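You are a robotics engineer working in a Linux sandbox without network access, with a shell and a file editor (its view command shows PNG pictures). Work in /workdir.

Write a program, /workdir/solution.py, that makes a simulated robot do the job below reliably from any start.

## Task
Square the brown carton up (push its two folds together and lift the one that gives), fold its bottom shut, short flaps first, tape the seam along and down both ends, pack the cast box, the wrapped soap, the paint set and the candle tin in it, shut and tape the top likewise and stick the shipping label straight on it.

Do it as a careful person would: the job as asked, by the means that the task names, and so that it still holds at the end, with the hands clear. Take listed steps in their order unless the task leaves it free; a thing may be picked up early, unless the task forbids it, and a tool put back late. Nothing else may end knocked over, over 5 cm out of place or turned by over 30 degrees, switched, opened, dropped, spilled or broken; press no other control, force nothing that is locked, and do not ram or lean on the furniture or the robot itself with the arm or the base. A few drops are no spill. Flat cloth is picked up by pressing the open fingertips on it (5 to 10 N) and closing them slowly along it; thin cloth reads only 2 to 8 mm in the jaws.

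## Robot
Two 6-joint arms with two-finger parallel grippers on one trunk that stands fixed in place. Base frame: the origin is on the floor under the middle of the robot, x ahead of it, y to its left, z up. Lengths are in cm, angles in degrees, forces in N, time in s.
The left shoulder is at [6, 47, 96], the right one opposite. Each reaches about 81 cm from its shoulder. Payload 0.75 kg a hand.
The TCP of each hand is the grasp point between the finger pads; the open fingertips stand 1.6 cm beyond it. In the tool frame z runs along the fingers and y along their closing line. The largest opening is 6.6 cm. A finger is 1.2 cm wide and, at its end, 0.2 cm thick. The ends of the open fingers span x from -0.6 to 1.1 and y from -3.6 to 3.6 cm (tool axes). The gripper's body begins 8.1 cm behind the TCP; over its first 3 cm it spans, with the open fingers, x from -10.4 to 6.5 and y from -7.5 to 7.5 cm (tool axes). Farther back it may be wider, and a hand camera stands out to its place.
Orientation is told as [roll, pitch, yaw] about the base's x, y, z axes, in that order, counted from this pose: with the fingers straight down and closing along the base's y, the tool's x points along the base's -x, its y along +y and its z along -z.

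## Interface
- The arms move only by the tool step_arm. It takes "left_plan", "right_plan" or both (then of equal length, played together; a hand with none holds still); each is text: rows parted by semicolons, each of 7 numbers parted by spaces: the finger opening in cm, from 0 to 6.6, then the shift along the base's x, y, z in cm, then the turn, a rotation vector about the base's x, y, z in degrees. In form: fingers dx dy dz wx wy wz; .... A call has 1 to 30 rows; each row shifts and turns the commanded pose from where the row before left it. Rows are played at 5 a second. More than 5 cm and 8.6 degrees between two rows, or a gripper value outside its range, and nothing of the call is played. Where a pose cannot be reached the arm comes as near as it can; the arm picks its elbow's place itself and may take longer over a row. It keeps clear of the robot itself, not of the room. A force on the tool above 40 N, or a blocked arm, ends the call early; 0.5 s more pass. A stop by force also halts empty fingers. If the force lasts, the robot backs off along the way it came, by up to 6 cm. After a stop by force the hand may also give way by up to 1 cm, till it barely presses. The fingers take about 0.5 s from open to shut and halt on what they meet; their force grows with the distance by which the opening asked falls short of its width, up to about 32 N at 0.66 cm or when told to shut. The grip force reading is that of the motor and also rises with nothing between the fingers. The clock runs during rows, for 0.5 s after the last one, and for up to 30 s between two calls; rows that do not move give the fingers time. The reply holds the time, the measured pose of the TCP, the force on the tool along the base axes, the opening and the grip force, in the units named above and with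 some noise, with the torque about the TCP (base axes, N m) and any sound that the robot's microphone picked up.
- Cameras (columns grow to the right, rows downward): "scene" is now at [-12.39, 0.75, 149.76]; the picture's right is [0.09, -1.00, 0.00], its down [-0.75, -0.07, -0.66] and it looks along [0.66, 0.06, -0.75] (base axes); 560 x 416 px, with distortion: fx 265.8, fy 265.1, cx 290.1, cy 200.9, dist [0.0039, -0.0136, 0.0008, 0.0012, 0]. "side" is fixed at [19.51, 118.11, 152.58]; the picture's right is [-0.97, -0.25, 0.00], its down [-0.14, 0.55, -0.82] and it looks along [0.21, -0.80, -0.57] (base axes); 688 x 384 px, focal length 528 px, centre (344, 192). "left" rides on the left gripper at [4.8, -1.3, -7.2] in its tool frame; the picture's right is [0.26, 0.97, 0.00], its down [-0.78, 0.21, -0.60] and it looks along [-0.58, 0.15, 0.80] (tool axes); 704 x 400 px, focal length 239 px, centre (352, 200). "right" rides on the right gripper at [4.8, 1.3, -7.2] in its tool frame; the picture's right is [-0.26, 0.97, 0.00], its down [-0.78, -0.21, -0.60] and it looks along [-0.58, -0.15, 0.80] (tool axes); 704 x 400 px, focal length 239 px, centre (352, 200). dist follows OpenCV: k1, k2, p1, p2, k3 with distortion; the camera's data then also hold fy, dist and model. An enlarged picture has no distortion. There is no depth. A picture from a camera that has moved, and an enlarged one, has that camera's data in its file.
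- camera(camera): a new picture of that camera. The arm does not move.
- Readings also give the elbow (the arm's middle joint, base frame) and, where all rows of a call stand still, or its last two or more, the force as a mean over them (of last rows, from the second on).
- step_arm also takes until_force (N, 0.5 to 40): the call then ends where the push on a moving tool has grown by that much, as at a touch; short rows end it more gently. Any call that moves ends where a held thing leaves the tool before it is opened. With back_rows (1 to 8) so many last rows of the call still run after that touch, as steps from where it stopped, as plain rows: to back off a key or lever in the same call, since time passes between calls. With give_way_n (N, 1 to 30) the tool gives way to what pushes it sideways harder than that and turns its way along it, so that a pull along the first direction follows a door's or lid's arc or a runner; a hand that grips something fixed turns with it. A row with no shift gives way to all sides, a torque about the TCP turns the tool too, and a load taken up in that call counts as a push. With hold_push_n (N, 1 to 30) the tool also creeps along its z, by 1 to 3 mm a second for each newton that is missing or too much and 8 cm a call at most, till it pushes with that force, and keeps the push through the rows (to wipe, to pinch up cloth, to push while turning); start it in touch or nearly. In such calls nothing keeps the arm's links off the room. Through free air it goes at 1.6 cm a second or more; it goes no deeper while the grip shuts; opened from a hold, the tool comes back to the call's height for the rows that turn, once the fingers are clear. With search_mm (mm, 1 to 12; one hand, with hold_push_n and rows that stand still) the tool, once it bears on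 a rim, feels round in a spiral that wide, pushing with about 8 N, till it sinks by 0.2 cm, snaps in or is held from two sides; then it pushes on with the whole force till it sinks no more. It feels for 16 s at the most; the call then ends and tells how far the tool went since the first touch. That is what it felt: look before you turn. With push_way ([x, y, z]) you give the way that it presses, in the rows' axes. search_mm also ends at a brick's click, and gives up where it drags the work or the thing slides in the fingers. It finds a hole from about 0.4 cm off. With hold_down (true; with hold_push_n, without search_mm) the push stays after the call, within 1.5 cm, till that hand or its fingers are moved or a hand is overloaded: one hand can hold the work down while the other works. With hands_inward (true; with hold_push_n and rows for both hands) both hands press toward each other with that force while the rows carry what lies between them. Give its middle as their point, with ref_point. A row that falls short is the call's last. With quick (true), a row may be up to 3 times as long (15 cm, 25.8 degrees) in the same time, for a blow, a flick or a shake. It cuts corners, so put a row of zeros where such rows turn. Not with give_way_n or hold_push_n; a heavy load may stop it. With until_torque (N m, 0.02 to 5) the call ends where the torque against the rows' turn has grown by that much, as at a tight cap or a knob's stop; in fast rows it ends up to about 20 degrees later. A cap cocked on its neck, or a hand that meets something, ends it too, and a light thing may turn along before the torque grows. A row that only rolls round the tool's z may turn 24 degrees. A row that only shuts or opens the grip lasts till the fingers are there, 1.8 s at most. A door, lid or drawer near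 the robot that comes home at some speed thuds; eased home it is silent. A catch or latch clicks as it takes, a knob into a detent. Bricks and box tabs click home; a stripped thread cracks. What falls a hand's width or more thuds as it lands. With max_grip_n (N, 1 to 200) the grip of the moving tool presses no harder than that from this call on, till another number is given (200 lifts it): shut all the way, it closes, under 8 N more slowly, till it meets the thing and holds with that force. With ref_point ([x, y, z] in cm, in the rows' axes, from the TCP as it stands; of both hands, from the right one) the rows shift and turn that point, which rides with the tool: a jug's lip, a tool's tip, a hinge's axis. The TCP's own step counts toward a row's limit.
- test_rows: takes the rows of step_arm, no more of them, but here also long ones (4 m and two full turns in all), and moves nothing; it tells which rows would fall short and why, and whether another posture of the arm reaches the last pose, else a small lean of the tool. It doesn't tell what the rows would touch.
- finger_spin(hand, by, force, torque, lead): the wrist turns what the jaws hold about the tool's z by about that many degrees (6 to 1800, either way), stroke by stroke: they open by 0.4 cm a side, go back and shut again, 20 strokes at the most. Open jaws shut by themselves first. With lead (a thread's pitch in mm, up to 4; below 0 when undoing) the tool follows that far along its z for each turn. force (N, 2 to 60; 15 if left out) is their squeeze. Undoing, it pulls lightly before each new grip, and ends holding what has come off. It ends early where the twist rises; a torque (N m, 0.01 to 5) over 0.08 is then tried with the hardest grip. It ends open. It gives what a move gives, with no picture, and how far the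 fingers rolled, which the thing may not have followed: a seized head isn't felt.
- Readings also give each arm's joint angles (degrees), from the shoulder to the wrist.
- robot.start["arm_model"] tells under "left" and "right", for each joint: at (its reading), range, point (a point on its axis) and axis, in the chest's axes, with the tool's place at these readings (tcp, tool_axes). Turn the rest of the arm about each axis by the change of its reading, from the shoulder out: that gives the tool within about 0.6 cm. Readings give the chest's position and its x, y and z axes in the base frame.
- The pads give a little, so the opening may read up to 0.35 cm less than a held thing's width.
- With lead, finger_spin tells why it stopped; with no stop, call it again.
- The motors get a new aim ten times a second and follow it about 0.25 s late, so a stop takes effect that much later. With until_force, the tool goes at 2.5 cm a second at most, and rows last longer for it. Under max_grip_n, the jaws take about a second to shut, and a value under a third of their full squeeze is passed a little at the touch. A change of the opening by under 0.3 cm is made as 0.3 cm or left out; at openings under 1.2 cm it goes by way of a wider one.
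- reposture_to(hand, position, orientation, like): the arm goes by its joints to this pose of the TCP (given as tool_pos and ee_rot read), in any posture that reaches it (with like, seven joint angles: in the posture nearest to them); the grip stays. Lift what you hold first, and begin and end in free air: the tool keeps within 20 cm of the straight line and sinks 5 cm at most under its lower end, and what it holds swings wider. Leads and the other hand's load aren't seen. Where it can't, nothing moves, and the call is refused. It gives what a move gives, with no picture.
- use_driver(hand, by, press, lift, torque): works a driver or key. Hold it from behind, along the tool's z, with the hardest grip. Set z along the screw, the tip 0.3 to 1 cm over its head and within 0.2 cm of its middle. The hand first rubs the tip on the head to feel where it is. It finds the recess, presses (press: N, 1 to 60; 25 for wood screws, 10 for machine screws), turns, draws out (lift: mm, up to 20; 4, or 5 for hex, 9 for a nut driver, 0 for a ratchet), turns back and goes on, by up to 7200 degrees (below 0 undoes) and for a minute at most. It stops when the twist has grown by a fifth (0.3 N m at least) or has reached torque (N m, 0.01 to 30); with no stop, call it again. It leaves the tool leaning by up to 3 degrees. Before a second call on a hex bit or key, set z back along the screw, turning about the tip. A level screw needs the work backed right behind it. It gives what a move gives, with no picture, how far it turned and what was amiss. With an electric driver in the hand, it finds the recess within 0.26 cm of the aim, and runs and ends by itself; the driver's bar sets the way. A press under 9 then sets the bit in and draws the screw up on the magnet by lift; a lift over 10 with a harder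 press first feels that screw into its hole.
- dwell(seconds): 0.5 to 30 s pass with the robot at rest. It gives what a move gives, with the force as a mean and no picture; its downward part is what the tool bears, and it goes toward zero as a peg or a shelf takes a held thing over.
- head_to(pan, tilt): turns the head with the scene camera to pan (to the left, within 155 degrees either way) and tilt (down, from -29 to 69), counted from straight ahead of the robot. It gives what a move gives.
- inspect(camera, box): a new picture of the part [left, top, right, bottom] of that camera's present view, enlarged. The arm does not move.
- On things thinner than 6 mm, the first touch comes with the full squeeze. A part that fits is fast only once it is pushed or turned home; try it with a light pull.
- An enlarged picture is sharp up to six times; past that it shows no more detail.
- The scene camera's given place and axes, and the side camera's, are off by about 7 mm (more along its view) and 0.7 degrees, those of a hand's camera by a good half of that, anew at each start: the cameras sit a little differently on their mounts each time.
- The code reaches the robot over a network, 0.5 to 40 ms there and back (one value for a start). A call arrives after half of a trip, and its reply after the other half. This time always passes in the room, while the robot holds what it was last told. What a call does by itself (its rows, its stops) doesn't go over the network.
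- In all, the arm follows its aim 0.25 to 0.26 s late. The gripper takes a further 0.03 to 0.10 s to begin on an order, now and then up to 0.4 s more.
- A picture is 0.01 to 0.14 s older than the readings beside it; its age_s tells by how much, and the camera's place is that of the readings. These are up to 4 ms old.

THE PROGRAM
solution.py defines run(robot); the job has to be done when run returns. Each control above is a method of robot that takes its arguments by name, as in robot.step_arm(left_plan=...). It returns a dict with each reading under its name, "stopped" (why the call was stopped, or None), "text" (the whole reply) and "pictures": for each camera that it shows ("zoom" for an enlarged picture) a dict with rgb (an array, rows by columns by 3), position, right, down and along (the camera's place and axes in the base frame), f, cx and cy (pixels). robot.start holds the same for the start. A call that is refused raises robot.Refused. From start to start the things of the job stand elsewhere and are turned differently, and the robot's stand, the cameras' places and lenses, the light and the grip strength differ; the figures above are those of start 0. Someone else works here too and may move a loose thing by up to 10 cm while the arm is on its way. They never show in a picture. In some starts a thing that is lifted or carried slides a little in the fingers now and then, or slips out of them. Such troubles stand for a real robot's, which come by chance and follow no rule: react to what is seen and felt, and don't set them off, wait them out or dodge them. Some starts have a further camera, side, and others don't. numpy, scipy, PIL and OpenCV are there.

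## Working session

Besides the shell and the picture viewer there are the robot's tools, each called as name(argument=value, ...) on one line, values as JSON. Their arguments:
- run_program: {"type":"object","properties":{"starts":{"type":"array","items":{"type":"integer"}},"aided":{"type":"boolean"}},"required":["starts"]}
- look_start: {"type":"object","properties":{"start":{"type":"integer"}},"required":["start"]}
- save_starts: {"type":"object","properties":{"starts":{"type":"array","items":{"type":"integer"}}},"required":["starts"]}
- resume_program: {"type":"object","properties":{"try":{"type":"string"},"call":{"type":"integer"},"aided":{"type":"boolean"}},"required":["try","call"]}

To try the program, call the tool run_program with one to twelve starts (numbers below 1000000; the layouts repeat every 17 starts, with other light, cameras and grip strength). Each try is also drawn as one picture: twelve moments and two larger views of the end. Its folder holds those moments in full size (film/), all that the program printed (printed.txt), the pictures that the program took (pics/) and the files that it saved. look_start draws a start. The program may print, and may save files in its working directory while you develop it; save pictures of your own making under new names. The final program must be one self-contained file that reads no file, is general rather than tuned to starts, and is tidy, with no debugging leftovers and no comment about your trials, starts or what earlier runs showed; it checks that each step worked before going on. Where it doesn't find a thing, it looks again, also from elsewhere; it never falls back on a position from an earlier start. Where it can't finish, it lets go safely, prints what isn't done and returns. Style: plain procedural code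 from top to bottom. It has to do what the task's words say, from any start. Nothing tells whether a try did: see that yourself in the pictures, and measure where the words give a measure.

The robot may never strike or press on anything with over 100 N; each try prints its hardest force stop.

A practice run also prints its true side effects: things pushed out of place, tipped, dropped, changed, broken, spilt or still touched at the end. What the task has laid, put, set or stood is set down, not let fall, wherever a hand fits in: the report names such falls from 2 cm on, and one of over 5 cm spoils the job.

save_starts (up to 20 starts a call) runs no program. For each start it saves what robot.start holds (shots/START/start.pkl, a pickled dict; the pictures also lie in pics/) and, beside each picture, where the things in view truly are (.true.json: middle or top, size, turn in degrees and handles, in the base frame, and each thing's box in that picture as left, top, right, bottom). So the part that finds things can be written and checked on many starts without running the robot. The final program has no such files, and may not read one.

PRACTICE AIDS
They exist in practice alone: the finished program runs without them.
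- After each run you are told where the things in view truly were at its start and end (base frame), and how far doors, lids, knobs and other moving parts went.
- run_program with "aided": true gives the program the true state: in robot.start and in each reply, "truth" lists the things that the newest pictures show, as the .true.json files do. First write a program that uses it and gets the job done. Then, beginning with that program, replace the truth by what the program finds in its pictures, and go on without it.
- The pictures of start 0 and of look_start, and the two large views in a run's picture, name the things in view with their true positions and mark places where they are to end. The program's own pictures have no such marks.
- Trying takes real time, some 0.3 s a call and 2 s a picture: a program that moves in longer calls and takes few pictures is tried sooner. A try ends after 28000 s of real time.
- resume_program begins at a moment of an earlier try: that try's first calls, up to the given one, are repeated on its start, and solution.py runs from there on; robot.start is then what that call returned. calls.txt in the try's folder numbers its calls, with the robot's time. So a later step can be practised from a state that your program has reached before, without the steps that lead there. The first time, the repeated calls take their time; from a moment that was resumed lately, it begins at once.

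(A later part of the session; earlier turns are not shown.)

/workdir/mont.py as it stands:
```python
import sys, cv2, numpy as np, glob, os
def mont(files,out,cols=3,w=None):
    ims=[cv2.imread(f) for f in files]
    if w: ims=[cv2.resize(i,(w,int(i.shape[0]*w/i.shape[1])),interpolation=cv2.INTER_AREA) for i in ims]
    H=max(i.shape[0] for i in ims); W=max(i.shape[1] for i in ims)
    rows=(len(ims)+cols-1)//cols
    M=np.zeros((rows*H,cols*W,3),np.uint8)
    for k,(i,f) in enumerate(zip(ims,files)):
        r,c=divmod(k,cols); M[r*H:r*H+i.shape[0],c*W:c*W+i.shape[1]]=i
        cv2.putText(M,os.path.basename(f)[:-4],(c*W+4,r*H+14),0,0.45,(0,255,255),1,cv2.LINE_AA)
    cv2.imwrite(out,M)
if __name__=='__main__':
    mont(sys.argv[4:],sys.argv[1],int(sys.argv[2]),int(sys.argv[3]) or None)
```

```bash
cd /workdir; cat runs/003_start5/printed.txt | cut -c1-900; ls runs/003_start5/pics/*.png
```

```text
/workdir/runs/003_start5 ['.link', 'solution.py', 'printed.txt', 'pics'] True
s 0.0 [34.53, -7.68, 98.91] [-0.7, 0.5, 0.0] [-0.5, -0.6, 0.3] [54.0, 27.0, 0.0, 65.2, 0.0, 88.7, 53.9] None
a 2.2 [42.65, -39.42, 98.74] [-0.2, 1.3, 0.1] [7.0, 1.7, 1.5] [11.7, 5.2, 0.0, 97.6, 0.1, 78.6, 11.5] None
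z 2.9 [42.65, -39.49, 98.74] [-0.2, 1.3, 0.1] [6.8, 2.4, 1.6] [11.5, 5.1, 0.0, 97.6, 0.1, 78.6, 11.4] None
z 3.6 [42.64, -39.5, 98.74] [-0.2, 1.3, 0.1] [5.8, 1.8, 1.2] [11.5, 5.1, 0.0, 97.7, 0.1, 78.6, 11.4] None
z 4.3 [42.63, -39.5, 98.74] [-0.2, 1.3, 0.1] [5.7, 1.4, 1.5] [11.5, 5.1, 0.0, 97.7, 0.1, 78.6, 11.4] None
d 5.1 [42.66, -39.53, 98.62] [-0.2, 1.2, 0.1] [5.7, 1.3, 2.3] [11.5, 5.1, 0.0, 97.9, 0.1, 78.2, 11.3] None
d 5.8 [42.62, -39.52, 98.52] [-0.1, 1.1, 0.1] [6.7, 1.0, 2.0] [11.5, 5.1, 0.0, 98.2, 0.1, 77.9, 11.3] None
d 6.5 [42.61, -39.55, 98.48] [-0.1, 1.1, 0.1] [5.6, 1.2, 2.4] [11.5, 5.1, 0.0, 98.3, 0.1, 77.8, 11.3] None
d 7.2 [42.62, -39.55, 98.36] [-0.1, 1.0, 0.1] [5.1, 0.9, 1.4] [11.4, 5.1, 0.0, 98.5, 0.1, 77.5, 11.3] None
d 8.0 [42.62, -39.54, 98.21] [-0.1, 0.9, 0.1] [5.2, 0.4, 1.9] [11.4, 5.0, 0.0, 98.8, 0.1, 77.1, 11.3] None
d 8.7 [42.59, -39.58, 98.01] [-0.1, 0.9, 0.1] [4.4, 2.1, 1.2] [11.4, 5.0, 0.0, 99.2, 0.1, 76.7, 11.3] None
d 9.4 [42.53, -39.62, 97.87] [-0.1, 0.8, 0.1] [4.9, 1.3, 1.3] [11.4, 5.0, 0.0, 99.5, 0.1, 76.3, 11.2] None
d 10.2 [42.52, -39.63, 97.66] [-0.1, 0.8, 0.1] [4.2, 1.3, 1.5] [11.4, 5.0, 0.0, 100.0, 0.1, 75.8, 11.2] None
d 10.9 [42.56, -39.63, 97.65] [0.0, 0.6, 0.1] [3.3, 1.2, 2.0] [11.3, 5.0, 0.0, 100.0, 0.1, 75.7, 11.2] None
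d 11.6 [42.62, -39.66, 97.52] [0.0, 0.4, 0.1] [3.5, 1.4, 2.7] [11.3, 5.0, 0.0, 100.2, 0.1, 75.2, 11.1] None
u 12.3 [42.61, -39.67, 97.51] [0.0, 0.4, 0.1] [1.3, 0.4, 0.2] [11.3, 5.0, 0.0, 100.2, 0.1, 75.2, 11.1] None
u 13.1 [42.52, -39.69, 97.52] [0.0, 0.7, 0.1] [0.8, 0.5, -1.6] [11.3, 5.0, 0.0, 100.2, 0.1, 75.5, 11.1] None
u 13.8 [42.36, -39.72, 97.52] [-0.1, 1.1, 0.1] [-1.0, -0.1, -2.3] [11.3, 5.0, 0.0, 100.2, 0.1, 75.9, 11.1] None
u 14.5 [42.27, -39.73, 97.56] [-0.2, 1.4, 0.0] [-2.5, -0.2, -3.6] [11.3, 5.0, 0.0, 100.2, 0.1, 76.3, 11.1] None
u 15.2 [42.29, -39.73, 97.74] [-0.2, 1.5, 0.1] [-2.2, -0.1, -3.0] [11.3, 5.0, 0.0, 99.8, 0.1, 76.7, 11.1] None
u 15.9 [42.29, -39.73, 97.8] [-0.2, 1.5, 0.1] [-1.5, -0.1, -3.5] [11.3, 5.0, 0.0, 99.7, 0.1, 76.9, 11.1] None
u 16.7 [42.28, -39.73, 97.93] [-0.2, 1.6, 0.0] [-1.2, 0.2, -3.1] [11.3, 5.0, 0.0, 99.5, 0.1, 77.2, 11.1] None
u 17.4 [42.29, -39.73, 98.02] [-0.2, 1.6, 0.0] [-1.4, -0.6, -3.5] [11.3, 4.9, 0.0, 99.3, 0.1, 77.5, 11.1] None
u 18.1 [42.28, -39.72, 98.18] [-0.2, 1.8, 0.0] [-1.0, 0.3, -3.3] [11.3, 4.9, 0.0, 99.0, 0.1, 77.9, 11.1] None
u 18.9 [42.3, -39.75, 98.39] [-0.2, 1.8, 0.0] [-0.4, -0.5, -3.6] [11.3, 4.9, 0.0, 98.6, 0.1, 78.3, 11.1] None
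y 19.6 [42.35, -39.61, 98.48] [-0.2, 1.7, 0.1] [-1.0, -1.2, -3.6] [11.4, 4.9, 0.0, 98.5, 0.1, 78.4, 11.3] None
y 20.3 [42.41, -39.49, 98.61] [-0.2, 1.5, 0.1] [-2.1, -0.3, -3.5] [11.6, 4.9, 0.0, 98.2, 0.1, 78.4, 11.4] None
y 21.0 [42.35, -39.19, 98.63] [-0.2, 1.5, 0.1] [-0.3, -0.6, -2.6] [12.0, 4.9, 0.0, 98.2, 0.1, 78.4, 11.9] None
y 21.8 [42.33, -38.99, 98.66] [-0.2, 1.4, 0.0] [-1.4, 0.2, -2.8] [12.4, 4.9, 0.0, 98.2, 0.1, 78.4, 12.3] None
y 22.5 [42.3, -38.77, 98.69] [-0.2, 1.4, 0.0] [-2.0, -0.6, -3.8] [12.7, 4.9, 0.0, 98.1, 0.1, 78.5, 12.6] None
y 23.2 [42.26, -38.68, 98.74] [-0.2, 1.4, 0.0] [-1.6, -0.1, -3.0] [12.9, 4.8, 0.0, 98.1, 0.1, 78.5, 12.8] None
23.156460762023926
z 29.7 [42.36, -38.61, 98.91] [-0.1, 1.1, 0.1] [-0.6, -0.1, -2.0] [13.0, 4.8, 0.0, 97.8, 0.1, 78.6, 12.8] None
3.875274181365967
z 31.2 [46.79, -38.27, 89.64] [0.0, 0.7, 0.1] [-5.8, -0.4, -0.2] [12.0, 18.1, 0.0, 97.7, 0.1, 65.0, 11.8] None
2.5596470832824707
{'stopped': None, 'text': 'right hand would fall short: row 2 (row 2: joint 2 at its end (1 is at the shoulder); short by 41.7 cm and 0.0 degrees; no clear posture reaches the last pose from here)', 'right hand would fall short': 'row 2 (row 2: joint 2 at its end (1 is at the shoulder); short by 41.7 cm and 0.0 degrees; no clear posture reaches the last pose from here)', 'pictures': {}}
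right hand would fall short: row 2 (row 2: the arm would meet the robot's body; short by 0.5 cm and 0.0 degrees; no clear posture reaches the last pose from here)
2.571068286895752
runs/003_start5/pics/000_left.png
runs/003_start5/pics/000_right.png
runs/003_start5/pics/000_scene.png
runs/003_start5/pics/000_side.png
runs/003_start5/pics/038_right.png
runs/003_start5/pics/041_zoom.png
runs/003_start5/pics/042_zoom.png
runs/003_start5/pics/043_zoom.png
runs/003_start5/pics/044_zoom.png
```

```bash
cd /workdir; P=runs/003_start5/pics; python3 mont.py v/a.png 2 0 $P/04[1-4]_zoom.png $P/038_right.png
```

```text
(no output)
```

View /workdir/v/a.png

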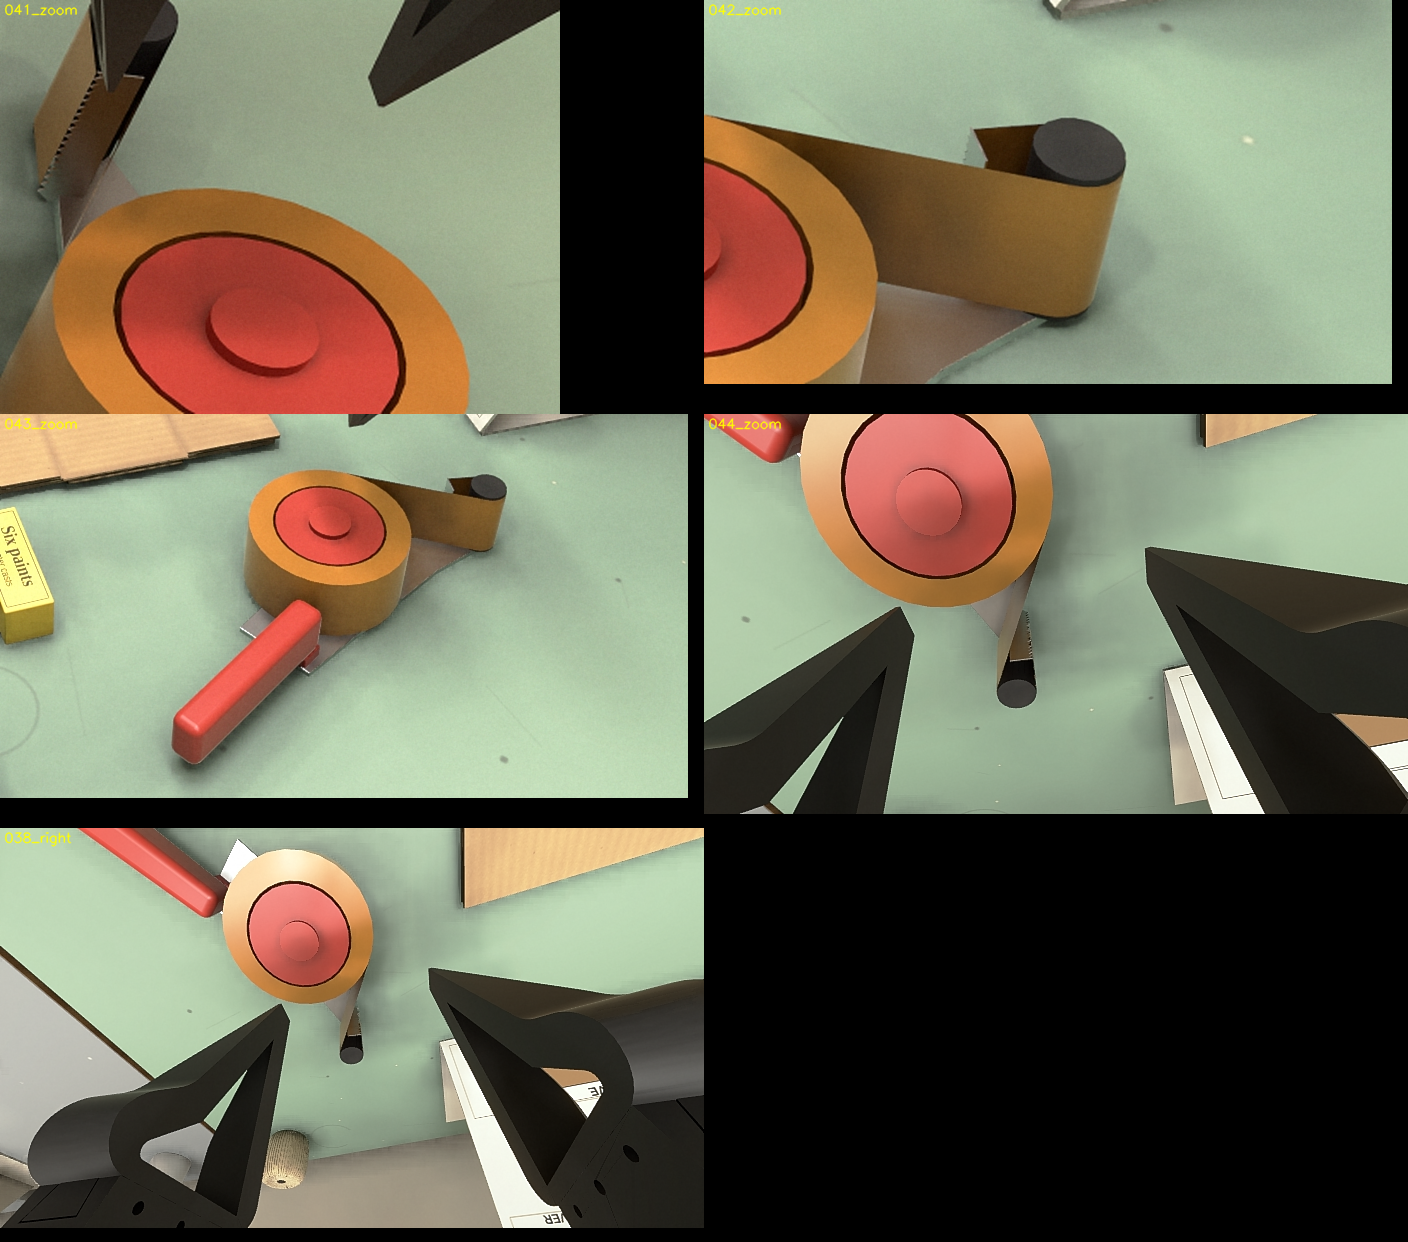

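```bash
mkdir -p /workdir/dev; cd /workdir/dev; cat > kin.py <<'E'
import numpy as np
from scipy.spatial.transform import Rotation as Rot
SH={'left':np.array([6.,47,96]),'right':np.array([6.,-47,96])}
SG={'left':-1.,'right':1.}
LIM=np.array([[-175,175],[-104,70],[2,178],[-175,175],[-105,126],[-175,175.]])
R0=np.diag([-1.,1,-1])
def rx(a): a=np.radians(a);c,s=np.cos(a),np.sin(a);return np.array([[1,0,0],[0,c,-s],[0,s,c]])
def ry(a): a=np.radians(a);c,s=np.cos(a),np.sin(a);return np.array([[c,0,s],[0,1,0],[-s,0,c]])
def rz(a): a=np.radians(a);c,s=np.cos(a),np.sin(a);return np.array([[c,-s,0],[s,c,0],[0,0,1]])
def rv(v): return Rot.from_rotvec(np.radians(v)).as_matrix()
def vr(R): return np.degrees(Rot.from_matrix(R).as_rotvec())
def rpy(e): return rz(e[2])@ry(e[1])@rx(e[0])@R0
def to_rpy(R): return Rot.from_matrix(R@R0.T).as_euler('xyz',degrees=True)
UA=np.array([5.955,0,30.0]); FA=30.0; HA=19.98
def fk(h,q,full=False):
    s=SG[h]; R1=rz(s*q[0]); R2=R1@ry(q[1]); e=SH[h]+R2@UA; R3=R2@ry(q[2]); w=e+R3[:,2]*FA
    R4=R3@rz(s*q[3]); R5=R4@ry(q[4]); R6=R5@rz(s*q[5]); p=w+R6[:,2]*HA
    if not full: return p,R6
    ax=np.array([[0,0,s],R1[:,1],R1[:,1],s*R3[:,2],R4[:,1],s*R6[:,2]]); pt=np.array([SH[h],SH[h],e,w,w,w])
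    return p,R6,ax,pt
def jac(h,q):
    p,R,ax,pt=fk(h,q,True)
    return np.vstack([np.cross(ax,(p-pt)/100).T,ax.T])
def ik(h,p,R,flip=False):
    s=SG[h]; w=np.asarray(p)-R[:,2]*HA-SH[h]; a=np.degrees(np.arctan2(w[1],w[0])); r=np.hypot(w[0],w[1]); d=np.hypot(r,w[2]); L=np.linalg.norm(UA)
    c=(d*d-L*L-FA*FA)/(2*L*FA)
    if abs(c)>1: return None
    b=np.arccos(c); up=np.degrees(np.arctan2(r,w[2])-np.arctan2(FA*np.sin(b),L+FA*np.cos(b))); off=np.degrees(np.arctan2(UA[0],UA[2]))
    q2=up-off; q3=np.degrees(b)+off
    M=(rz(a)@ry(q2+q3)).T@R
    q5=np.degrees(np.arccos(np.clip(M[2,2],-1,1))); q4=np.degrees(np.arctan2(M[1,2],M[0,2])); q6=np.degrees(np.arctan2(M[2,1],-M[2,0]))
    if flip: q5=-q5; q4=(q4+360)%360-180; q6=(q6+360)%360-180
    return np.array([s*a,q2,q3,s*q4,q5,s*q6])
def margin(q): return -1 if q is None else float(np.min(np.minimum(q-LIM[:,0],LIM[:,1]-q)))
def tool(z,y):
    z=np.array(z,float);z/=np.linalg.norm(z);y=np.array(y,float);y-=z*(y@z);y/=np.linalg.norm(y)
    return np.column_stack([np.cross(y,z),y,z])
def q6(r,h): return np.delete(np.array(r[h+'_joint angles'],float),2)
E
cd /workdir; python3 - <<'E'
import sys; sys.path.insert(0,'dev')
from kin import *
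import pickle
for i in range(0,17,2):
    s=pickle.load(open(f'shots/{i}/start.pkl','rb'))
    for h in ('left','right'):
        q=np.delete(np.array(s['arm_model'][h]['at']),2); p,R=fk(h,q)
        print(i,h,np.round(p-s[h+'_tool_pos'],2),np.round(vr(R@rpy(s[h+'_ee_rot']).T),2), np.round(ik(h,p,R)-q,3))
E
```

```text
0 left [-0.01 -0.   -0.01] [ 0.04  0.08 -0.03] [ 0.  0.  0. -0.  0.  0.]
0 right [-0.01 -0.01  0.01] [0.02 0.03 0.04] [ 0.  0.  0.  0. -0.  0.]
2 left [-0.03  0.01 -0.01] [ 0.02  0.07 -0.05] [ 0. -0. -0. -0.  0.  0.]
2 right [-0.01 -0.01 -0.  ] [0.02 0.08 0.08] [ 0. -0. -0.  0.  0.  0.]
4 left [-0.02  0.01  0.  ] [ 0.01  0.03 -0.01] [ 0.  0.  0. -0. -0.  0.]
4 right [-0.    0.    0.01] [-0.04 -0.    0.06] [ 0.  0. -0.  0.  0. -0.]
6 left [-0.01  0.01 -0.01] [ 0.02  0.07 -0.02] [ 0. -0.  0. -0.  0.  0.]
6 right [-0.01  0.02 -0.01] [0.   0.04 0.1 ] [ 0. -0.  0.  0. -0.  0.]
8 left [-0.01  0.01 -0.02] [ 0.04 -0.   -0.07] [ 0. -0.  0. -0.  0.  0.]
8 right [-0.01  0.02  0.  ] [-0.04  0.01  0.04] [-0.  0. -0.  0. -0.  0.]
10 left [-0.03  0.    0.  ] [ 0.04  0.07 -0.04] [ 0. -0.  0.  0. -0.  0.]
10 right [-0.01  0.01 -0.01] [-0.04  0.06  0.01] [ 0. -0.  0.  0. -0.  0.]
12 left [-0.03  0.01 -0.01] [ 0.    0.08 -0.01] [-0.  0.  0.  0. -0. -0.]
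12 right [ 0.   -0.01  0.02] [0.04 0.08 0.07] [ 0. -0. -0.  0.  0.  0.]
14 left [ 0.01 -0.   -0.02] [-0.02  0.07 -0.03] [-0.  0. -0. -0.  0. -0.]
14 right [-0.03 -0.    0.  ] [0.03 0.1  0.02] [ 0. -0.  0.  0. -0. -0.]
16 left [0.   0.02 0.01] [-0.01  0.09 -0.01] [ 0. -0. -0.  0.  0.  0.]
16 right [-0.01  0.   -0.  ] [0.03 0.02 0.07] [ 0. -0.  0.  0.  0.  0.]
```

```bash
cd /workdir/dev; cat > repl.py <<'E'
"""Development only: runs code snippets dropped in /workdir/dev/q while a practice try is open."""
import os, sys, select, io, traceback, contextlib, time
Q='/workdir/dev/q'
def serve(ns, idle=700):
    fd=os.open(Q+'/fifo',os.O_RDWR|os.O_NONBLOCK)
    while True:
        if not select.select([fd],[],[],idle)[0]: return
        for name in os.read(fd,4096).decode().split():
            code=open(f'{Q}/{name}.py').read()
            if code.strip()=='quit':
                open(f'{Q}/{name}.done','w').close(); return
            with open(f'{Q}/{name}.out','w',buffering=1) as f, contextlib.redirect_stdout(f):
                try: exec(compile(code,name,'exec'),ns)
                except Exception: traceback.print_exc(file=f)
            open(f'{Q}/{name}.done','w').close()
E
mkdir -p q; chmod 777 q; mkfifo -m 666 q/fifo
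cat > /workdir/x <<'E'
#!/bin/bash
n=$(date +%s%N); Q=/workdir/dev/q
cat > $Q/$n.py
timeout 5 bash -c "echo $n > $Q/fifo" || { echo "no open try"; exit 1; }
while [ ! -e $Q/$n.done ]; do sleep 0.2; done
cat $Q/$n.out 2>/dev/null
E
chmod +x /workdir/x
cat > /workdir/solution.py <<'E'
import sys; sys.path.insert(0,'/workdir/dev')
import repl
def run(robot):
    repl.serve({'robot':robot}, 660)
E
```

```text
(no output)
```

run_program(starts=[5], aided=true)

```text
start 5: the program ran to its end; ended at 0 s after 0 calls; force stops 0; side effects: none; picture: runs/004_start5/film.png
truly, at the start (base frame, cm): cast box middle [25.5, 17.5, 75.5], turned -88.0 degrees; brown carton inside top [31.3, -2.5, 81.8], turned -90.0 degrees; wrapped soap middle [36.0, 25.9, 75.3], turned 129.0 degrees; paint set middle [24.5, -37.0, 75.6], turned -88.0 degrees; candle tin middle [30.4, 36.7, 75.8], turned 179.0 degrees; shipping label middle [47.5, 23.0, 81.5], turned -90.0 degrees; label feeder middle [50.1, 23.0, 77.7], turned -90.0 degrees; brown carton left wall middle [35.5, 1.0, 74.8], turned to 2.0 degrees (shut 90.0, open 0.0); brown carton back wall middle [35.5, -17.5, 75.1], turned to 178.0 degrees (shut 90.0, open 0.0); brown carton front bottom flap middle [26.9, -2.5, 74.2], turned to 0.0 degrees (shut 90.0, open 0.0); brown carton left bottom flap middle [27.3, 1.0, 74.8], turned to 0.0 degrees (shut 90.0, open 0.0); brown carton back bottom flap middle [26.9, -17.5, 75.1], turned to 0.0 degrees (shut 90.0, open 0.0); brown carton front top flap middle [44.1, -2.5, 74.2], turned to 0.0 degrees (shut 90.0, open 0.0); brown carton left top flap middle [43.7, 1.0, 74.8], turned to 0.0 degrees (shut 90.0, open 0.0); brown carton back top flap middle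 [44.1, -17.5, 75.1], turned to 0.0 degrees (shut 90.0, open 0.0); brown carton right wall middle [35.5, -21.0, 74.4], turned to 2.0 degrees (shut 90.0, open 0.0)
truly, at the end (base frame, cm): cast box middle [25.5, 17.5, 75.5], turned -88.0 degrees; brown carton inside top [31.3, -2.5, 81.8], turned -90.0 degrees; wrapped soap middle [36.0, 25.9, 75.3], turned 129.0 degrees; paint set middle [24.5, -37.0, 75.6], turned -88.0 degrees; candle tin middle [30.4, 36.7, 75.8], turned 179.0 degrees; shipping label middle [47.5, 23.0, 81.5], turned -90.0 degrees; label feeder middle [50.1, 23.0, 77.7], turned -90.0 degrees; brown carton left wall middle [35.5, 1.0, 74.8], turned to 2.0 degrees (shut 90.0, open 0.0); brown carton back wall middle [35.5, -17.5, 75.1], turned to 178.0 degrees (shut 90.0, open 0.0); brown carton front bottom flap middle [26.9, -2.5, 74.2], turned to 0.0 degrees (shut 90.0, open 0.0); brown carton left bottom flap middle [27.3, 1.0, 74.8], turned to 0.0 degrees (shut 90.0, open 0.0); brown carton back bottom flap middle [26.9, -17.5, 75.1], turned to 0.0 degrees (shut 90.0, open 0.0); brown carton front top flap middle [44.1, -2.5, 74.2], turned to 0.0 degrees (shut 90.0, open 0.0); brown carton left top flap middle [43.7, 1.0, 74.8], turned to 0.0 degrees (shut 90.0, open 0.0); brown carton back top flap middle [44.1, -17.5, 75.1], turned to 0.0 degrees (shut 90.0, open 0.0); brown carton right wall middle [35.5, -21.0, 74.4], turned to 2.0 degrees (shut 90.0, open 0.0)
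truly, parts that move: brown carton left wall turns from 90 (shut) to 0 (open) degrees: 2 at the start, 2 to 2 on the way, 2 at the end; brown carton back wall turns from 90 (shut) to 0 (open) degrees: 178 at the start, 178 to 178 on the way, 178 at the end; brown carton front bottom flap turns from 90 (shut) to 0 (open) degrees: 0 at the start, 0 to 0 on the way, 0 at the end; brown carton left bottom flap turns from 90 (shut) to 0 (open) degrees: 0 at the start, 0 to 0 on the way, 0 at the end; brown carton back bottom flap turns from 90 (shut) to 0 (open) degrees: 0 at the start, 0 to 0 on the way, 0 at the end; brown carton front top flap turns from 90 (shut) to 0 (open) degrees: 0 at the start, 0 to 0 on the way, 0 at the end; brown carton left top flap turns from 90 (shut) to 0 (open) degrees: 0 at the start, 0 to 0 on the way, 0 at the end; brown carton back top flap turns from 90 (shut) to 0 (open) degrees: 0 at the start, 0 to 0 on the way, 0 at the end
```

```bash
cd /workdir; rm -rf dev/q dev/repl.py x; cat > dev/lib.py <<'E'
import numpy as np, pickle, cv2, os, json, time
from kin import *
np.set_printoptions(precision=2,suppress=True,linewidth=170)
H=('left','right')
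class G: pass
g=G()
def log(*a):
    with open('log.txt','a') as f: print(*a,file=f)
def init(robot,state=None):
    g.robot=robot; g.r=robot.start; g.n=0; g.hist=[]; g.truth={}
    g.cmd={h:pose(h) for h in H}; g.w={h:6.6 if g.r[h+'_width']>6.4 else 0. for h in H}
    if state:
        run,n=state; S=pickle.load(open(f'/workdir/runs/{run}/hist.pkl','rb'))
        e=[e for e in S if e['n']<=n][-1]; g.cmd=e['cmd']; g.w=e['w']; g.n=n; g.hist=[e for e in S if e['n']<=n]
    note(g.r)
def note(r):
    for t in r.get('truth',[]): g.truth[t['name']]=dict(t,t=r.get('clock',g.r['clock']))
def call(name,**kw):
    r=getattr(g.robot,name)(**kw)
    if name!='test_rows': g.n+=1
    note(r)
    if 'left_tool_pos' in r: g.r=r
    g.hist.append(dict(n=g.n,name=name,kw=kw,r={k:v for k,v in r.items() if k!='pictures'},cmd=dict(g.cmd),w=dict(g.w)))
    return r
def save():
    pickle.dump(g.hist,open('hist.pkl','wb'))
def pose(h): return np.array(g.r[h+'_tool_pos'],float),rpy(g.r[h+'_ee_rot'])
def force(h): return np.array(g.r[h+'_force'],float)
def interp(a,b,t): return a[0]+(b[0]-a[0])*t, rv(vr(b[1]@a[1].T)*t)@a[1]
def nsteps(a,b,cm,deg): return max(1,int(np.ceil(max(np.linalg.norm(b[0]-a[0])/cm,np.linalg.norm(vr(b[1]@a[1].T))/deg)-1e-6)))
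def play(paths,widths=None,**kw):
    """paths: hand -> list of absolute (p,R), one per row"""
    n=max(len(v) for v in paths.values())
    for h in paths: paths[h]=list(paths[h])+[paths[h][-1]]*(n-len(paths[h]))
    for h,w in (widths or {}).items(): g.w[h]=w
    k=int(np.ceil(n/30)); m=int(np.ceil(n/k))
    for i in range(0,n,m):
        plans={}
        for h,path in paths.items():
            rows=[];p,R=g.cmd[h]
            for p2,R2 in path[i:i+m]:
                d=np.round(p2-p,3); w=np.round(vr(R2@R.T),3); p=p+d; R=rv(w)@R
                rows.append(' '.join('%.3f'%v for v in (g.w[h],*d,*w)))
            plans[h+'_plan']='; '.join(rows); g.cmd[h]=(p,R)
        r=call('step_arm',**plans,**kw)
        extra=[l for l in r['text'].split('\n') if not l.startswith(('left_','right_','clock','chest','head','left joints','right joints'))]
        if r['stopped'] or extra: log('   !',g.n,r['stopped'],extra)
        if r['stopped']:
            for h in paths: g.cmd[h]=aim(h)
            g.hist[-1]['cmd']=dict(g.cmd)
            return r
    return r
KP=None
def aim(h):
    if KP is None: return pose(h)
    q=q6(g.r,h); tau=jac(h,q).T@np.r_[g.r[h+'_force'],g.r[h+'_torque']]
    p,R=pose(h); d=jac(h,q)@(-tau/KP)
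    return p+d[:3]*100, rv(np.degrees(d[3:]))@R
def go(left=None,right=None,cm=3.,deg=7.,widths=None,**kw):
    """straight lines through waypoints (p,R); R None keeps it"""
    W={h:([v] if isinstance(v,tuple) else list(v)) for h,v in (('left',left),('right',right)) if v is not None}
    n=max(len(v) for v in W.values()); paths={h:[] for h in W}; cur={h:g.cmd[h] for h in W}
    for i in range(n):
        nxt={}
        for h in W:
            p,R=W[h][min(i,len(W[h])-1)]
            nxt[h]=(cur[h][0] if p is None else np.array(p,float),cur[h][1] if R is None else R)
        k=max(nsteps(cur[h],nxt[h],cm,deg) for h in W)
        for h in W: paths[h]+=[interp(cur[h],nxt[h],(j+1)/k) for j in range(k)]
        cur=nxt
    return play(paths,widths,**kw)
def by(h,d,**kw): return go(**{h:(g.cmd[h][0]+np.array(d,float),None)},**kw)
def grip(h,w,rows=1,**kw): return play({h:[g.cmd[h]]*rows},{h:w},**kw)
def repose(h,p,R,flip=False):
    q=ik(h,p,R,flip)
    r=call('reposture_to',hand=h,position=[float(v) for v in p],orientation=[float(v) for v in to_rpy(R)],like=[float(v) for v in np.insert(q,2,0)])
    g.cmd[h]=(np.array(p,float),R); g.hist[-1]['cmd']=dict(g.cmd)
    if r['stopped']: log('   !',r['stopped'])
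    return r
def st(tag,hs=H):
    for h in hs:
        p,R=pose(h)
        log(f"{g.n:3d} {tag:8s} {h[0]} p",p,'err',p-g.cmd[h][0],'rerr',vr(R@g.cmd[h][1].T).round(1),'F',force(h),'w',g.r[h+'_width'],g.r[h+'_gripper_force'],'q',q6(g.r,h).round(0))
def proj(c,P):
    d=np.atleast_2d(P)-c['position']; z=d@c['along']; x=d@c['right']/z; y=d@c['down']/z
    if 'dist' in c:
        k1,k2,p1,p2,k3=c['dist']; r2=x*x+y*y; k=1+k1*r2+k2*r2**2+k3*r2**3
        x,y=x*k+2*p1*x*y+p2*(r2+2*x*x),y*k+p1*(r2+2*y*y)+2*p2*x*y
    return np.column_stack([c['cx']+c['f']*x,c['cy']+c.get('fy',c['f'])*y])
def keep(c,name):
    os.makedirs('my',exist_ok=True); b=f'my/{g.n:03d}_{name}'
    cv2.imwrite(b+'.png',c['rgb'][:,:,::-1]); pickle.dump(dict({k:v for k,v in c.items() if k!='rgb'},r={k:v for k,v in g.r.items() if k!='pictures'},truth=dict(g.truth)),open(b+'.pkl','wb'))
def cam(name,tag=''):
    c=call('camera',camera=name)['pictures'][name]; g.__dict__['c_'+name]=c; keep(c,name+tag); return c
def zoom(name,P,rad,tag=''):
    c=g.__dict__.get('c_'+name) if name in('scene','side') else None
    if c is None: c=g.robot.start['pictures'].get(name) if name in('scene','side') else None
    if c is None: c=cam(name)
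    g.__dict__['c_'+name]=c
    u,v=proj(c,np.array(P,float))[0]; Hh,Ww=c['rgb'].shape[:2]
    b=min(c['f']*rad/((np.array(P)-c['position'])@c['along']),Hh/2-1); a=b*Ww/Hh
    u=np.clip(u,a,Ww-a); v=np.clip(v,b,Hh-b)
    z=call('inspect',camera=name,box=[int(u-a),int(v-b),int(u+a),int(v+b)])['pictures']['zoom']; keep(z,name+'Z'+tag); return z
def carton(tag=''):
    T=g.truth; now=g.r['clock']; s=[]
    for n,t in T.items():
        if n.startswith('brown carton ') and 'now' in t and t['t']>=now-0.6:
            s.append(''.join(w[0] if w!='back' else 'k' for w in n.split()[2:])+'=%.0f'%t['now'])
    b=T.get('brown carton')
    log(f'{g.n:3d} {tag:8s}',' '.join(sorted(s,key=lambda x:(x[1],x[0]))),'| body',(b['centre'],b['yaw'],b['tilt']) if b and b['t']>=now-0.6 else None)
E
cat > solution.py <<'E'
import sys; sys.path.insert(0,'/workdir/dev')
from lib import *
def run(robot):
    init(robot)
    try: main()
    finally: save()
def main():
    go(left=([30,50,108],R0),right=([35,-25,105],R0)); st('a')
    c=g.robot.start['pictures']['scene']
    P=np.array([32.,-3,112]); d=P-c['position']; d/=np.linalg.norm(d)
    z=np.array([0,1.,0]); z-=d*(z@d)
    for k,yv in enumerate([d,np.cross(z,d),-d,-np.cross(z,d)]):
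        R=tool(z,yv); Pt=P+R[:,2]*8
        log(ik('right',Pt,R))
        try: repose('right',Pt,R)
        except Exception as e: log(e); continue
        st('v',['right']); zoom('scene',P,13,'o')
        if k in(1,3):
            grip('right',0); zoom('scene',P,13,'s'); cam('right'); st('shut',['right']); grip('right',6.6)
    repose('right',np.array([35,-25,105.]),R0)
    rng=np.random.default_rng(0)
    for i in range(25):
        go(left=(np.array([35,25,102])+rng.uniform(-8,8,3),rv(rng.uniform(-25,25,3))@R0),right=(np.array([35,-25,102])+rng.uniform(-8,8,3),rv(rng.uniform(-25,25,3))@R0))
E
```

```text
(no output)
```

run_program(starts=[5], aided=true)

```text
start 5: the program ran to its end; ended at 68 s after 43 calls; force stops 0; side effects: none; picture: runs/005_start5/film.png
truly, at the start (base frame, cm): cast box middle [25.5, 17.5, 75.5], turned -88.0 degrees; brown carton inside top [31.3, -2.5, 81.8], turned -90.0 degrees; wrapped soap middle [36.0, 25.9, 75.3], turned 129.0 degrees; paint set middle [24.5, -37.0, 75.6], turned -88.0 degrees; candle tin middle [30.4, 36.7, 75.8], turned 179.0 degrees; shipping label middle [47.5, 23.0, 81.5], turned -90.0 degrees; label feeder middle [50.1, 23.0, 77.7], turned -90.0 degrees; brown carton left wall middle [35.5, 1.0, 74.8], turned to 2.0 degrees (shut 90.0, open 0.0); brown carton back wall middle [35.5, -17.5, 75.1], turned to 178.0 degrees (shut 90.0, open 0.0); brown carton front bottom flap middle [26.9, -2.5, 74.2], turned to 0.0 degrees (shut 90.0, open 0.0); brown carton left bottom flap middle [27.3, 1.0, 74.8], turned to 0.0 degrees (shut 90.0, open 0.0); brown carton back bottom flap middle [26.9, -17.5, 75.1], turned to 0.0 degrees (shut 90.0, open 0.0); brown carton front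 top flap middle [44.1, -2.5, 74.2], turned to 0.0 degrees (shut 90.0, open 0.0); brown carton left top flap middle [43.7, 1.0, 74.8], turned to 0.0 degrees (shut 90.0, open 0.0); brown carton back top flap middle [44.1, -17.5, 75.1], turned to 0.0 degrees (shut 90.0, open 0.0); brown carton right wall middle [35.5, -21.0, 74.4], turned to 2.0 degrees (shut 90.0, open 0.0)
truly, at the end (base frame, cm): cast box middle [25.5, 17.5, 75.5], turned -88.0 degrees; brown carton inside top [31.3, -2.5, 81.8], turned -90.0 degrees; wrapped soap middle [36.0, 25.9, 75.3], turned 129.0 degrees; paint set middle [24.5, -37.0, 75.6], turned -88.0 degrees; candle tin middle [30.4, 36.7, 75.8], turned 179.0 degrees; shipping label middle [47.5, 23.0, 81.5], turned -90.0 degrees; brown carton right wall middle [35.5, -21.0, 74.4], turned to 2.0 degrees (shut 90.0, open 0.0); brown carton back wall middle [35.5, -17.5, 75.1], turned to 178.0 degrees (shut 90.0, open 0.0); brown carton right bottom flap middle [27.3, -21.0, 74.4], turned to -0.0 degrees (shut 90.0, open 0.0); brown carton back bottom flap middle [26.9, -17.5, 75.1], turned to 0.0 degrees (shut 90.0, open 0.0); brown carton right top flap middle [43.7, -21.0, 74.4], turned to -0.0 degrees (shut 90.0, open 0.0); brown carton back top flap middle [44.1, -17.5, 75.1], turned to 0.0 degrees (shut 90.0, open 0.0); label feeder middle [50.1, 23.0, 77.7], turned -90.0 degrees; red tape gun middle [42.9, -44.4, 76.9], turned 32.0 degrees; brown carton left wall middle [35.5, 1.0, 74.8], turned to 2.0 degrees (shut 90.0, open 0.0); brown carton front bottom flap middle [26.9, -2.5, 74.2], turned to 0.0 degrees (shut 90.0, open 0.0)
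truly, parts that move: brown carton left wall turns from 90 (shut) to 0 (open) degrees: 2 at the start, 2 to 2 on the way, 2 at the end; brown carton back wall turns from 90 (shut) to 0 (open) degrees: 178 at the start, 178 to 178 on the way, 178 at the end; brown carton front bottom flap turns from 90 (shut) to 0 (open) degrees: 0 at the start, 0 to 0 on the way, 0 at the end; brown carton left bottom flap turns from 90 (shut) to 0 (open) degrees: 0 at the start, 0 to 0 on the way, 0 at the end; brown carton back bottom flap turns from 90 (shut) to 0 (open) degrees: 0 at the start, 0 to 0 on the way, 0 at the end; brown carton front top flap turns from 90 (shut) to 0 (open) degrees: 0 at the start, 0 to 0 on the way, 0 at the end; brown carton left top flap turns from 90 (shut) to 0 (open) degrees: 0 at the start, 0 to 0 on the way, 0 at the end; brown carton back top flap turns from 90 (shut) to 0 (open) degrees: 0 at the start, 0 to 0 on the way, 0 at the end
```

```bash
cd /workdir; R=runs/005_start5; cat $R/log.txt; ls $R/my; python3 mont.py v/a.png 3 0 $R/my/*Z*.png; tail -3 $R/calls.txt
```

```text
  1 a        l p [ 30.39  49.82 108.11] err [ 0.39 -0.18  0.11] rerr [-0.6  0.3  0. ] F [3.8 0.3 0.1] w 6.61 0.0 q [ -7. -21. 107.   0.  94.  -7.]
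  1 a        r p [ 35.24 -24.49 104.94] err [ 0.24  0.51 -0.06] rerr [ 0.1  0.3 -0.1] F [5.6 4.7 1.8] w 6.61 0.0 q [37.  2. 90.  0. 89. 37.]
[ 51.49  14.16  97.78 114.6   40.32  96.98]
  2 v        r p [ 32.43   4.97 111.48] err [ 0.09 -0.02 -0.24] rerr [-0.5 -0.5  0.3] F [1.  1.2 1.1] w 6.61 0.1 q [ 51.  14.  98. 114.  40.  97.]
[  51.49   14.16   97.78  114.6    40.32 -173.02]
  4 v        r p [ 32.49   4.98 111.26] err [ 0.15 -0.01 -0.46] rerr [-0.5  0.1 -0.1] F [0.3 0.5 2.1] w 6.61 0.1 q [  51.   14.   98.  115.   40. -173.]
  8 shut     r p [ 32.46   4.99 111.22] err [ 0.12  0.   -0.5 ] rerr [-0.5  0.1 -0.1] F [0.9 0.2 2.1] w 0.0 26.1 q [  51.   14.   98.  115.   40. -173.]
[ 51.49  14.16  97.78 114.6   40.32 -83.02]
 10 v        r p [ 32.46   5.   111.13] err [ 0.12  0.01 -0.59] rerr [-0.5 -0.4 -0.1] F [-0.9 -1.4  1.3] w 6.61 0.0 q [ 52.  14.  98. 115.  40. -84.]
[ 51.49  14.16  97.78 114.6   40.32   6.98]
 12 v        r p [ 32.41   5.   111.08] err [ 0.07  0.01 -0.64] rerr [-0.7 -0.  -0. ] F [-0.8 -0.2  1.1] w 6.61 0.0 q [ 52.  15.  98. 114.  40.   6.]
 16 shut     r p [ 32.43   5.01 111.01] err [ 0.09  0.02 -0.71] rerr [-0.8  0.4 -0.1] F [-0.8 -2.1  0.5] w 0.0 25.8 q [ 52.  15.  98. 114.  40.   7.]
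   ! 21 None ['left hand out of reach, approached as far as the arm can: row 6 (row 6: joint 5 at its end (1 is at the shoulder); short by 0.6 cm and 3.0 degrees)']
   ! 28 None ['right hand out of reach, approached as far as the arm can: row 8 (row 8: joint 5 at its end (1 is at the shoulder); short by 1.2 cm and 5.0 degrees)']
   ! 37 None ['left hand out of reach, approached as far as the arm can: row 8 (row 8: joint 5 at its end (1 is at the shoulder); short by 0.5 cm and 4.0 degrees)']
003_sceneZo.pkl
003_sceneZo.png
005_sceneZo.pkl
005_sceneZo.png
007_sceneZs.pkl
007_sceneZs.png
008_right.pkl
008_right.png
011_sceneZo.pkl
011_sceneZo.png
013_sceneZo.pkl
013_sceneZo.png
015_sceneZs.pkl
015_sceneZs.png
016_right.pkl
016_right.png
41 63.9 s step_arm
42 66.2 s step_arm
43 68.2 s step_arm
```

View /workdir/v/a.png

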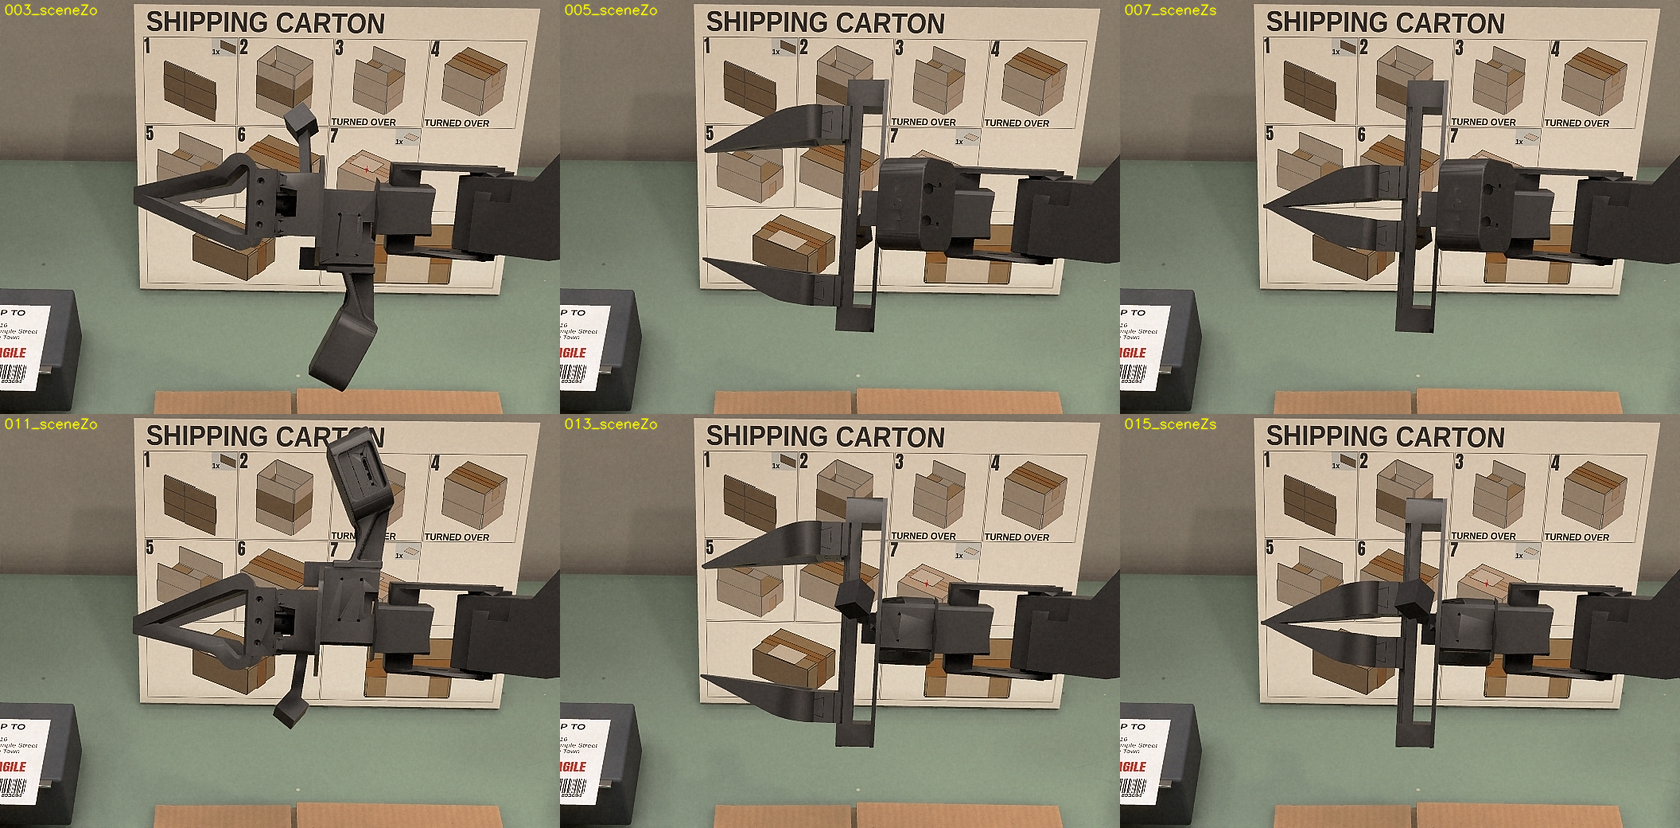

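```bash
cd /workdir; python3 - <<'E'
import sys; sys.path.insert(0,'dev')
from lib import *
S=pickle.load(open('runs/005_start5/hist.pkl','rb'))
for h in H:
    D=[];T=[]
    for e in S:
        if e['name']!='step_arm' or 'out of reach' in e['r']['text'] or h+'_plan' not in e['kw']: continue
        r=e['r']; qc=ik(h,*e['cmd'][h]); q=ik(h,np.array(r[h+'_tool_pos']),rpy(r[h+'_ee_rot'])); qq=q6(r,h)
        tau=jac(h,qq).T@np.r_[r[h+'_force'],r[h+'_torque']]
        D.append(qq-qc);T.append(tau)
        if h=='right': print(e['n'],(qq-qc).round(2),tau.round(2))
    D=np.array(D);T=np.array(T); ok=np.abs(D).max(1)<3
    for j in range(6):
        A=np.c_[np.radians(D[ok,j]),np.ones(ok.sum())]; k=np.linalg.lstsq(A,T[ok,j],rcond=None)[0]
        print(h,j,k,np.std(A@k-T[ok,j]).round(3),np.std(T[ok,j]).round(3))
E
```

```text
left 0 [16.63  0.28] 0.376 0.412
left 1 [-7.38  0.47] 0.455 0.479
left 2 [71.62 -0.64] 1.459 1.957
left 3 [ 6.94 -0.27] 0.129 0.189
left 4 [-12.39  -0.18] 1.249 1.267
left 5 [-0.22  0.01] 0.014 0.014
1 [ 0.22  1.02 -1.19  0.3   0.37  0.22] [ 0.09 -0.17 -2.22  0.11 -1.62  0.02]
6 [-0.09  0.34  0.22  0.1  -0.12 -0.28] [-0.29 -1.15 -1.07  0.26  0.21 -0.02]
9 [-0.09  0.34  0.22  0.1  -0.12 -0.28] [ 0.43 -1.28 -0.71  0.13  0.47  0.02]
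14 [ 0.01  0.44  0.22 -0.3  -0.12  0.12] [-0.04 -0.66 -0.    0.04  0.3   0.04]
17 [ 0.01  0.44  0.22 -0.1  -0.22  0.12] [-0.12 -0.8  -0.05  0.02  0.3   0.01]
19 [ 0.02  0.28 -0.26 -0.33  0.25 -0.4 ] [ 0.14 -0.82 -0.88  0.26 -0.07 -0.02]
20 [-0.13  0.53 -0.53  0.26 -0.13  0.01] [ 0.17 -0.84 -1.    0.   -0.22  0.01]
22 [-0.06  1.85 -0.19 -0.18  0.03  0.07] [-0.02 -0.1  -1.71  0.18 -0.92 -0.01]
23 [-0.61  1.36 -0.03  0.48 -0.15 -0.66] [ 0.15 -0.09 -1.98  0.14 -1.35 -0.01]
24 [-0.37  0.22  0.63  0.2  -0.08  0.21] [-0.45  0.55  2.17  0.06  1.12  0.04]
25 [ 0.46  1.93  0.42 -0.46  0.56  0.31] [ 0.34  1.    0.96  0.13  0.31 -0.01]
26 [-0.14  0.83  0.31 -0.63 -0.1   0.16] [ 0.54  0.82  2.29 -0.33  1.44  0.01]
27 [-0.26  2.39 -0.4   0.51  0.24 -0.54] [ 0.15 -0.5  -2.29  0.07 -1.35 -0.03]
29 [ 0.4   1.39  2.34  1.11 -4.5  -4.05] [ 0.38  0.03 -2.21 -0.   -1.51  0.01]
30 [ 0.38 -1.7   5.54  0.01 -6.22 -5.17] [ 0.32  0.62  2.33 -0.19  1.3  -0.  ]
31 [-0.54  1.92  2.47  1.22 -6.01 -5.37] [ 0.04 -0.17 -1.74  0.02 -0.9   0.  ]
32 [-0.28 -1.34  5.1   0.9  -6.22 -3.76] [-0.59  0.7   2.12  0.04  1.17  0.01]
33 [-0.04 -1.49  5.76  0.69 -5.88 -5.9 ] [ 1.2   0.24  2.14 -0.18  1.56  0.01]
34 [-0.29  0.83  3.76 -0.02 -5.76 -4.23] [ 0.06 -0.21 -1.78 -0.12 -1.   -0.01]
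35 [ 0.58 -1.1   4.67 -0.23 -6.05 -3.75] [-0.55  0.57  2.11 -0.2   1.31  0.02]
36 [ 0.95  2.    2.78 -2.4  -6.07 -1.04] [-0.17 -0.3  -1.74 -0.14 -0.78  0.04]
38 [-0.86 -0.49  3.06  2.38 -4.69 -6.85] [ 0.16 -0.78 -1.01  0.19 -0.07 -0.01]
39 [ 0.14 -0.06  4.55  1.17 -6.21 -5.77] [ 0.18  0.5   2.16 -0.07  1.3  -0.01]
40 [ 0.63 -2.8   7.58 -0.26 -7.5  -4.43] [ 0.3   0.32  2.09  0.11  1.5  -0.01]
41 [-0.29 -0.71  3.7   1.76 -4.95 -5.15] [ 0.43 -0.75 -0.98  0.34 -0.23  0.  ]
42 [-0.15  0.36  4.55  2.06 -5.63 -5.91] [ 0.13 -0.32 -2.1   0.21 -1.31 -0.01]
43 [-0.65 -0.57  3.35  2.6  -4.45 -7.13] [ 0.49 -0.65 -0.7   0.42  0.05 -0.  ]
right 0 [13.67  0.1 ] 0.257 0.264
right 1 [23.41 -0.69] 0.642 0.704
right 2 [134.52  -0.44] 0.983 1.468
right 3 [7.69 0.08] 0.136 0.144
right 4 [-76.08  -0.06] 0.861 0.915
right 5 [2.45 0.01] 0.017 0.022
```

```bash
cd /workdir; cat >> dev/lib.py <<'E'
TIP=np.array([0.25,0,1.6])
def at(P,R,off=TIP): return (np.array(P,float)-R@off,R)
def tip(h,off=TIP): p,R=pose(h); return p+R@off
def ctip(h,off=TIP): p,R=g.cmd[h]; return p+R@off
def lean(az,el,roll=0):
    """fingers point to azimuth az, el degrees below level; hand camera underneath at roll 0"""
    return rz(az)@ry(el-90)@R0@rz(roll)
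def look(tag,P=None,rad=22):
    if P is not None: zoom('scene',P,rad,tag); zoom('side',P,rad,tag)
    else: cam('scene',tag); cam('side',tag)
    carton(tag)
E
cat > solution.py <<'E'
import sys; sys.path.insert(0,'/workdir/dev')
from lib import *
def run(robot):
    init(robot)
    try: main()
    finally: save()
def main():
    RL=lean(-90,52); RR=lean(90,47)
    go(left=at([35.5,10.5,84],RL),right=at([35.5,-31,84],RR)); st('a')
    go(left=at([35.5,10.5,77],RL),right=at([35.5,-31,77],RR)); st('a')
    C=[35.5,-8,80]
    for h in H:
        for i in range(8):
            by(h,[0,0,-0.5],cm=0.5); st('dn',[h]); log('      tip',tip(h))
        by(h,[0,0,0.7])
    look('touch',C)
    for i in range(7):
        go(left=(g.cmd['left'][0]+[0,-0.5,0],None),right=(g.cmd['right'][0]+[0,0.5,0],None)); st('in'); carton()
    look('in',C)
E
```

```text
(no output)
```

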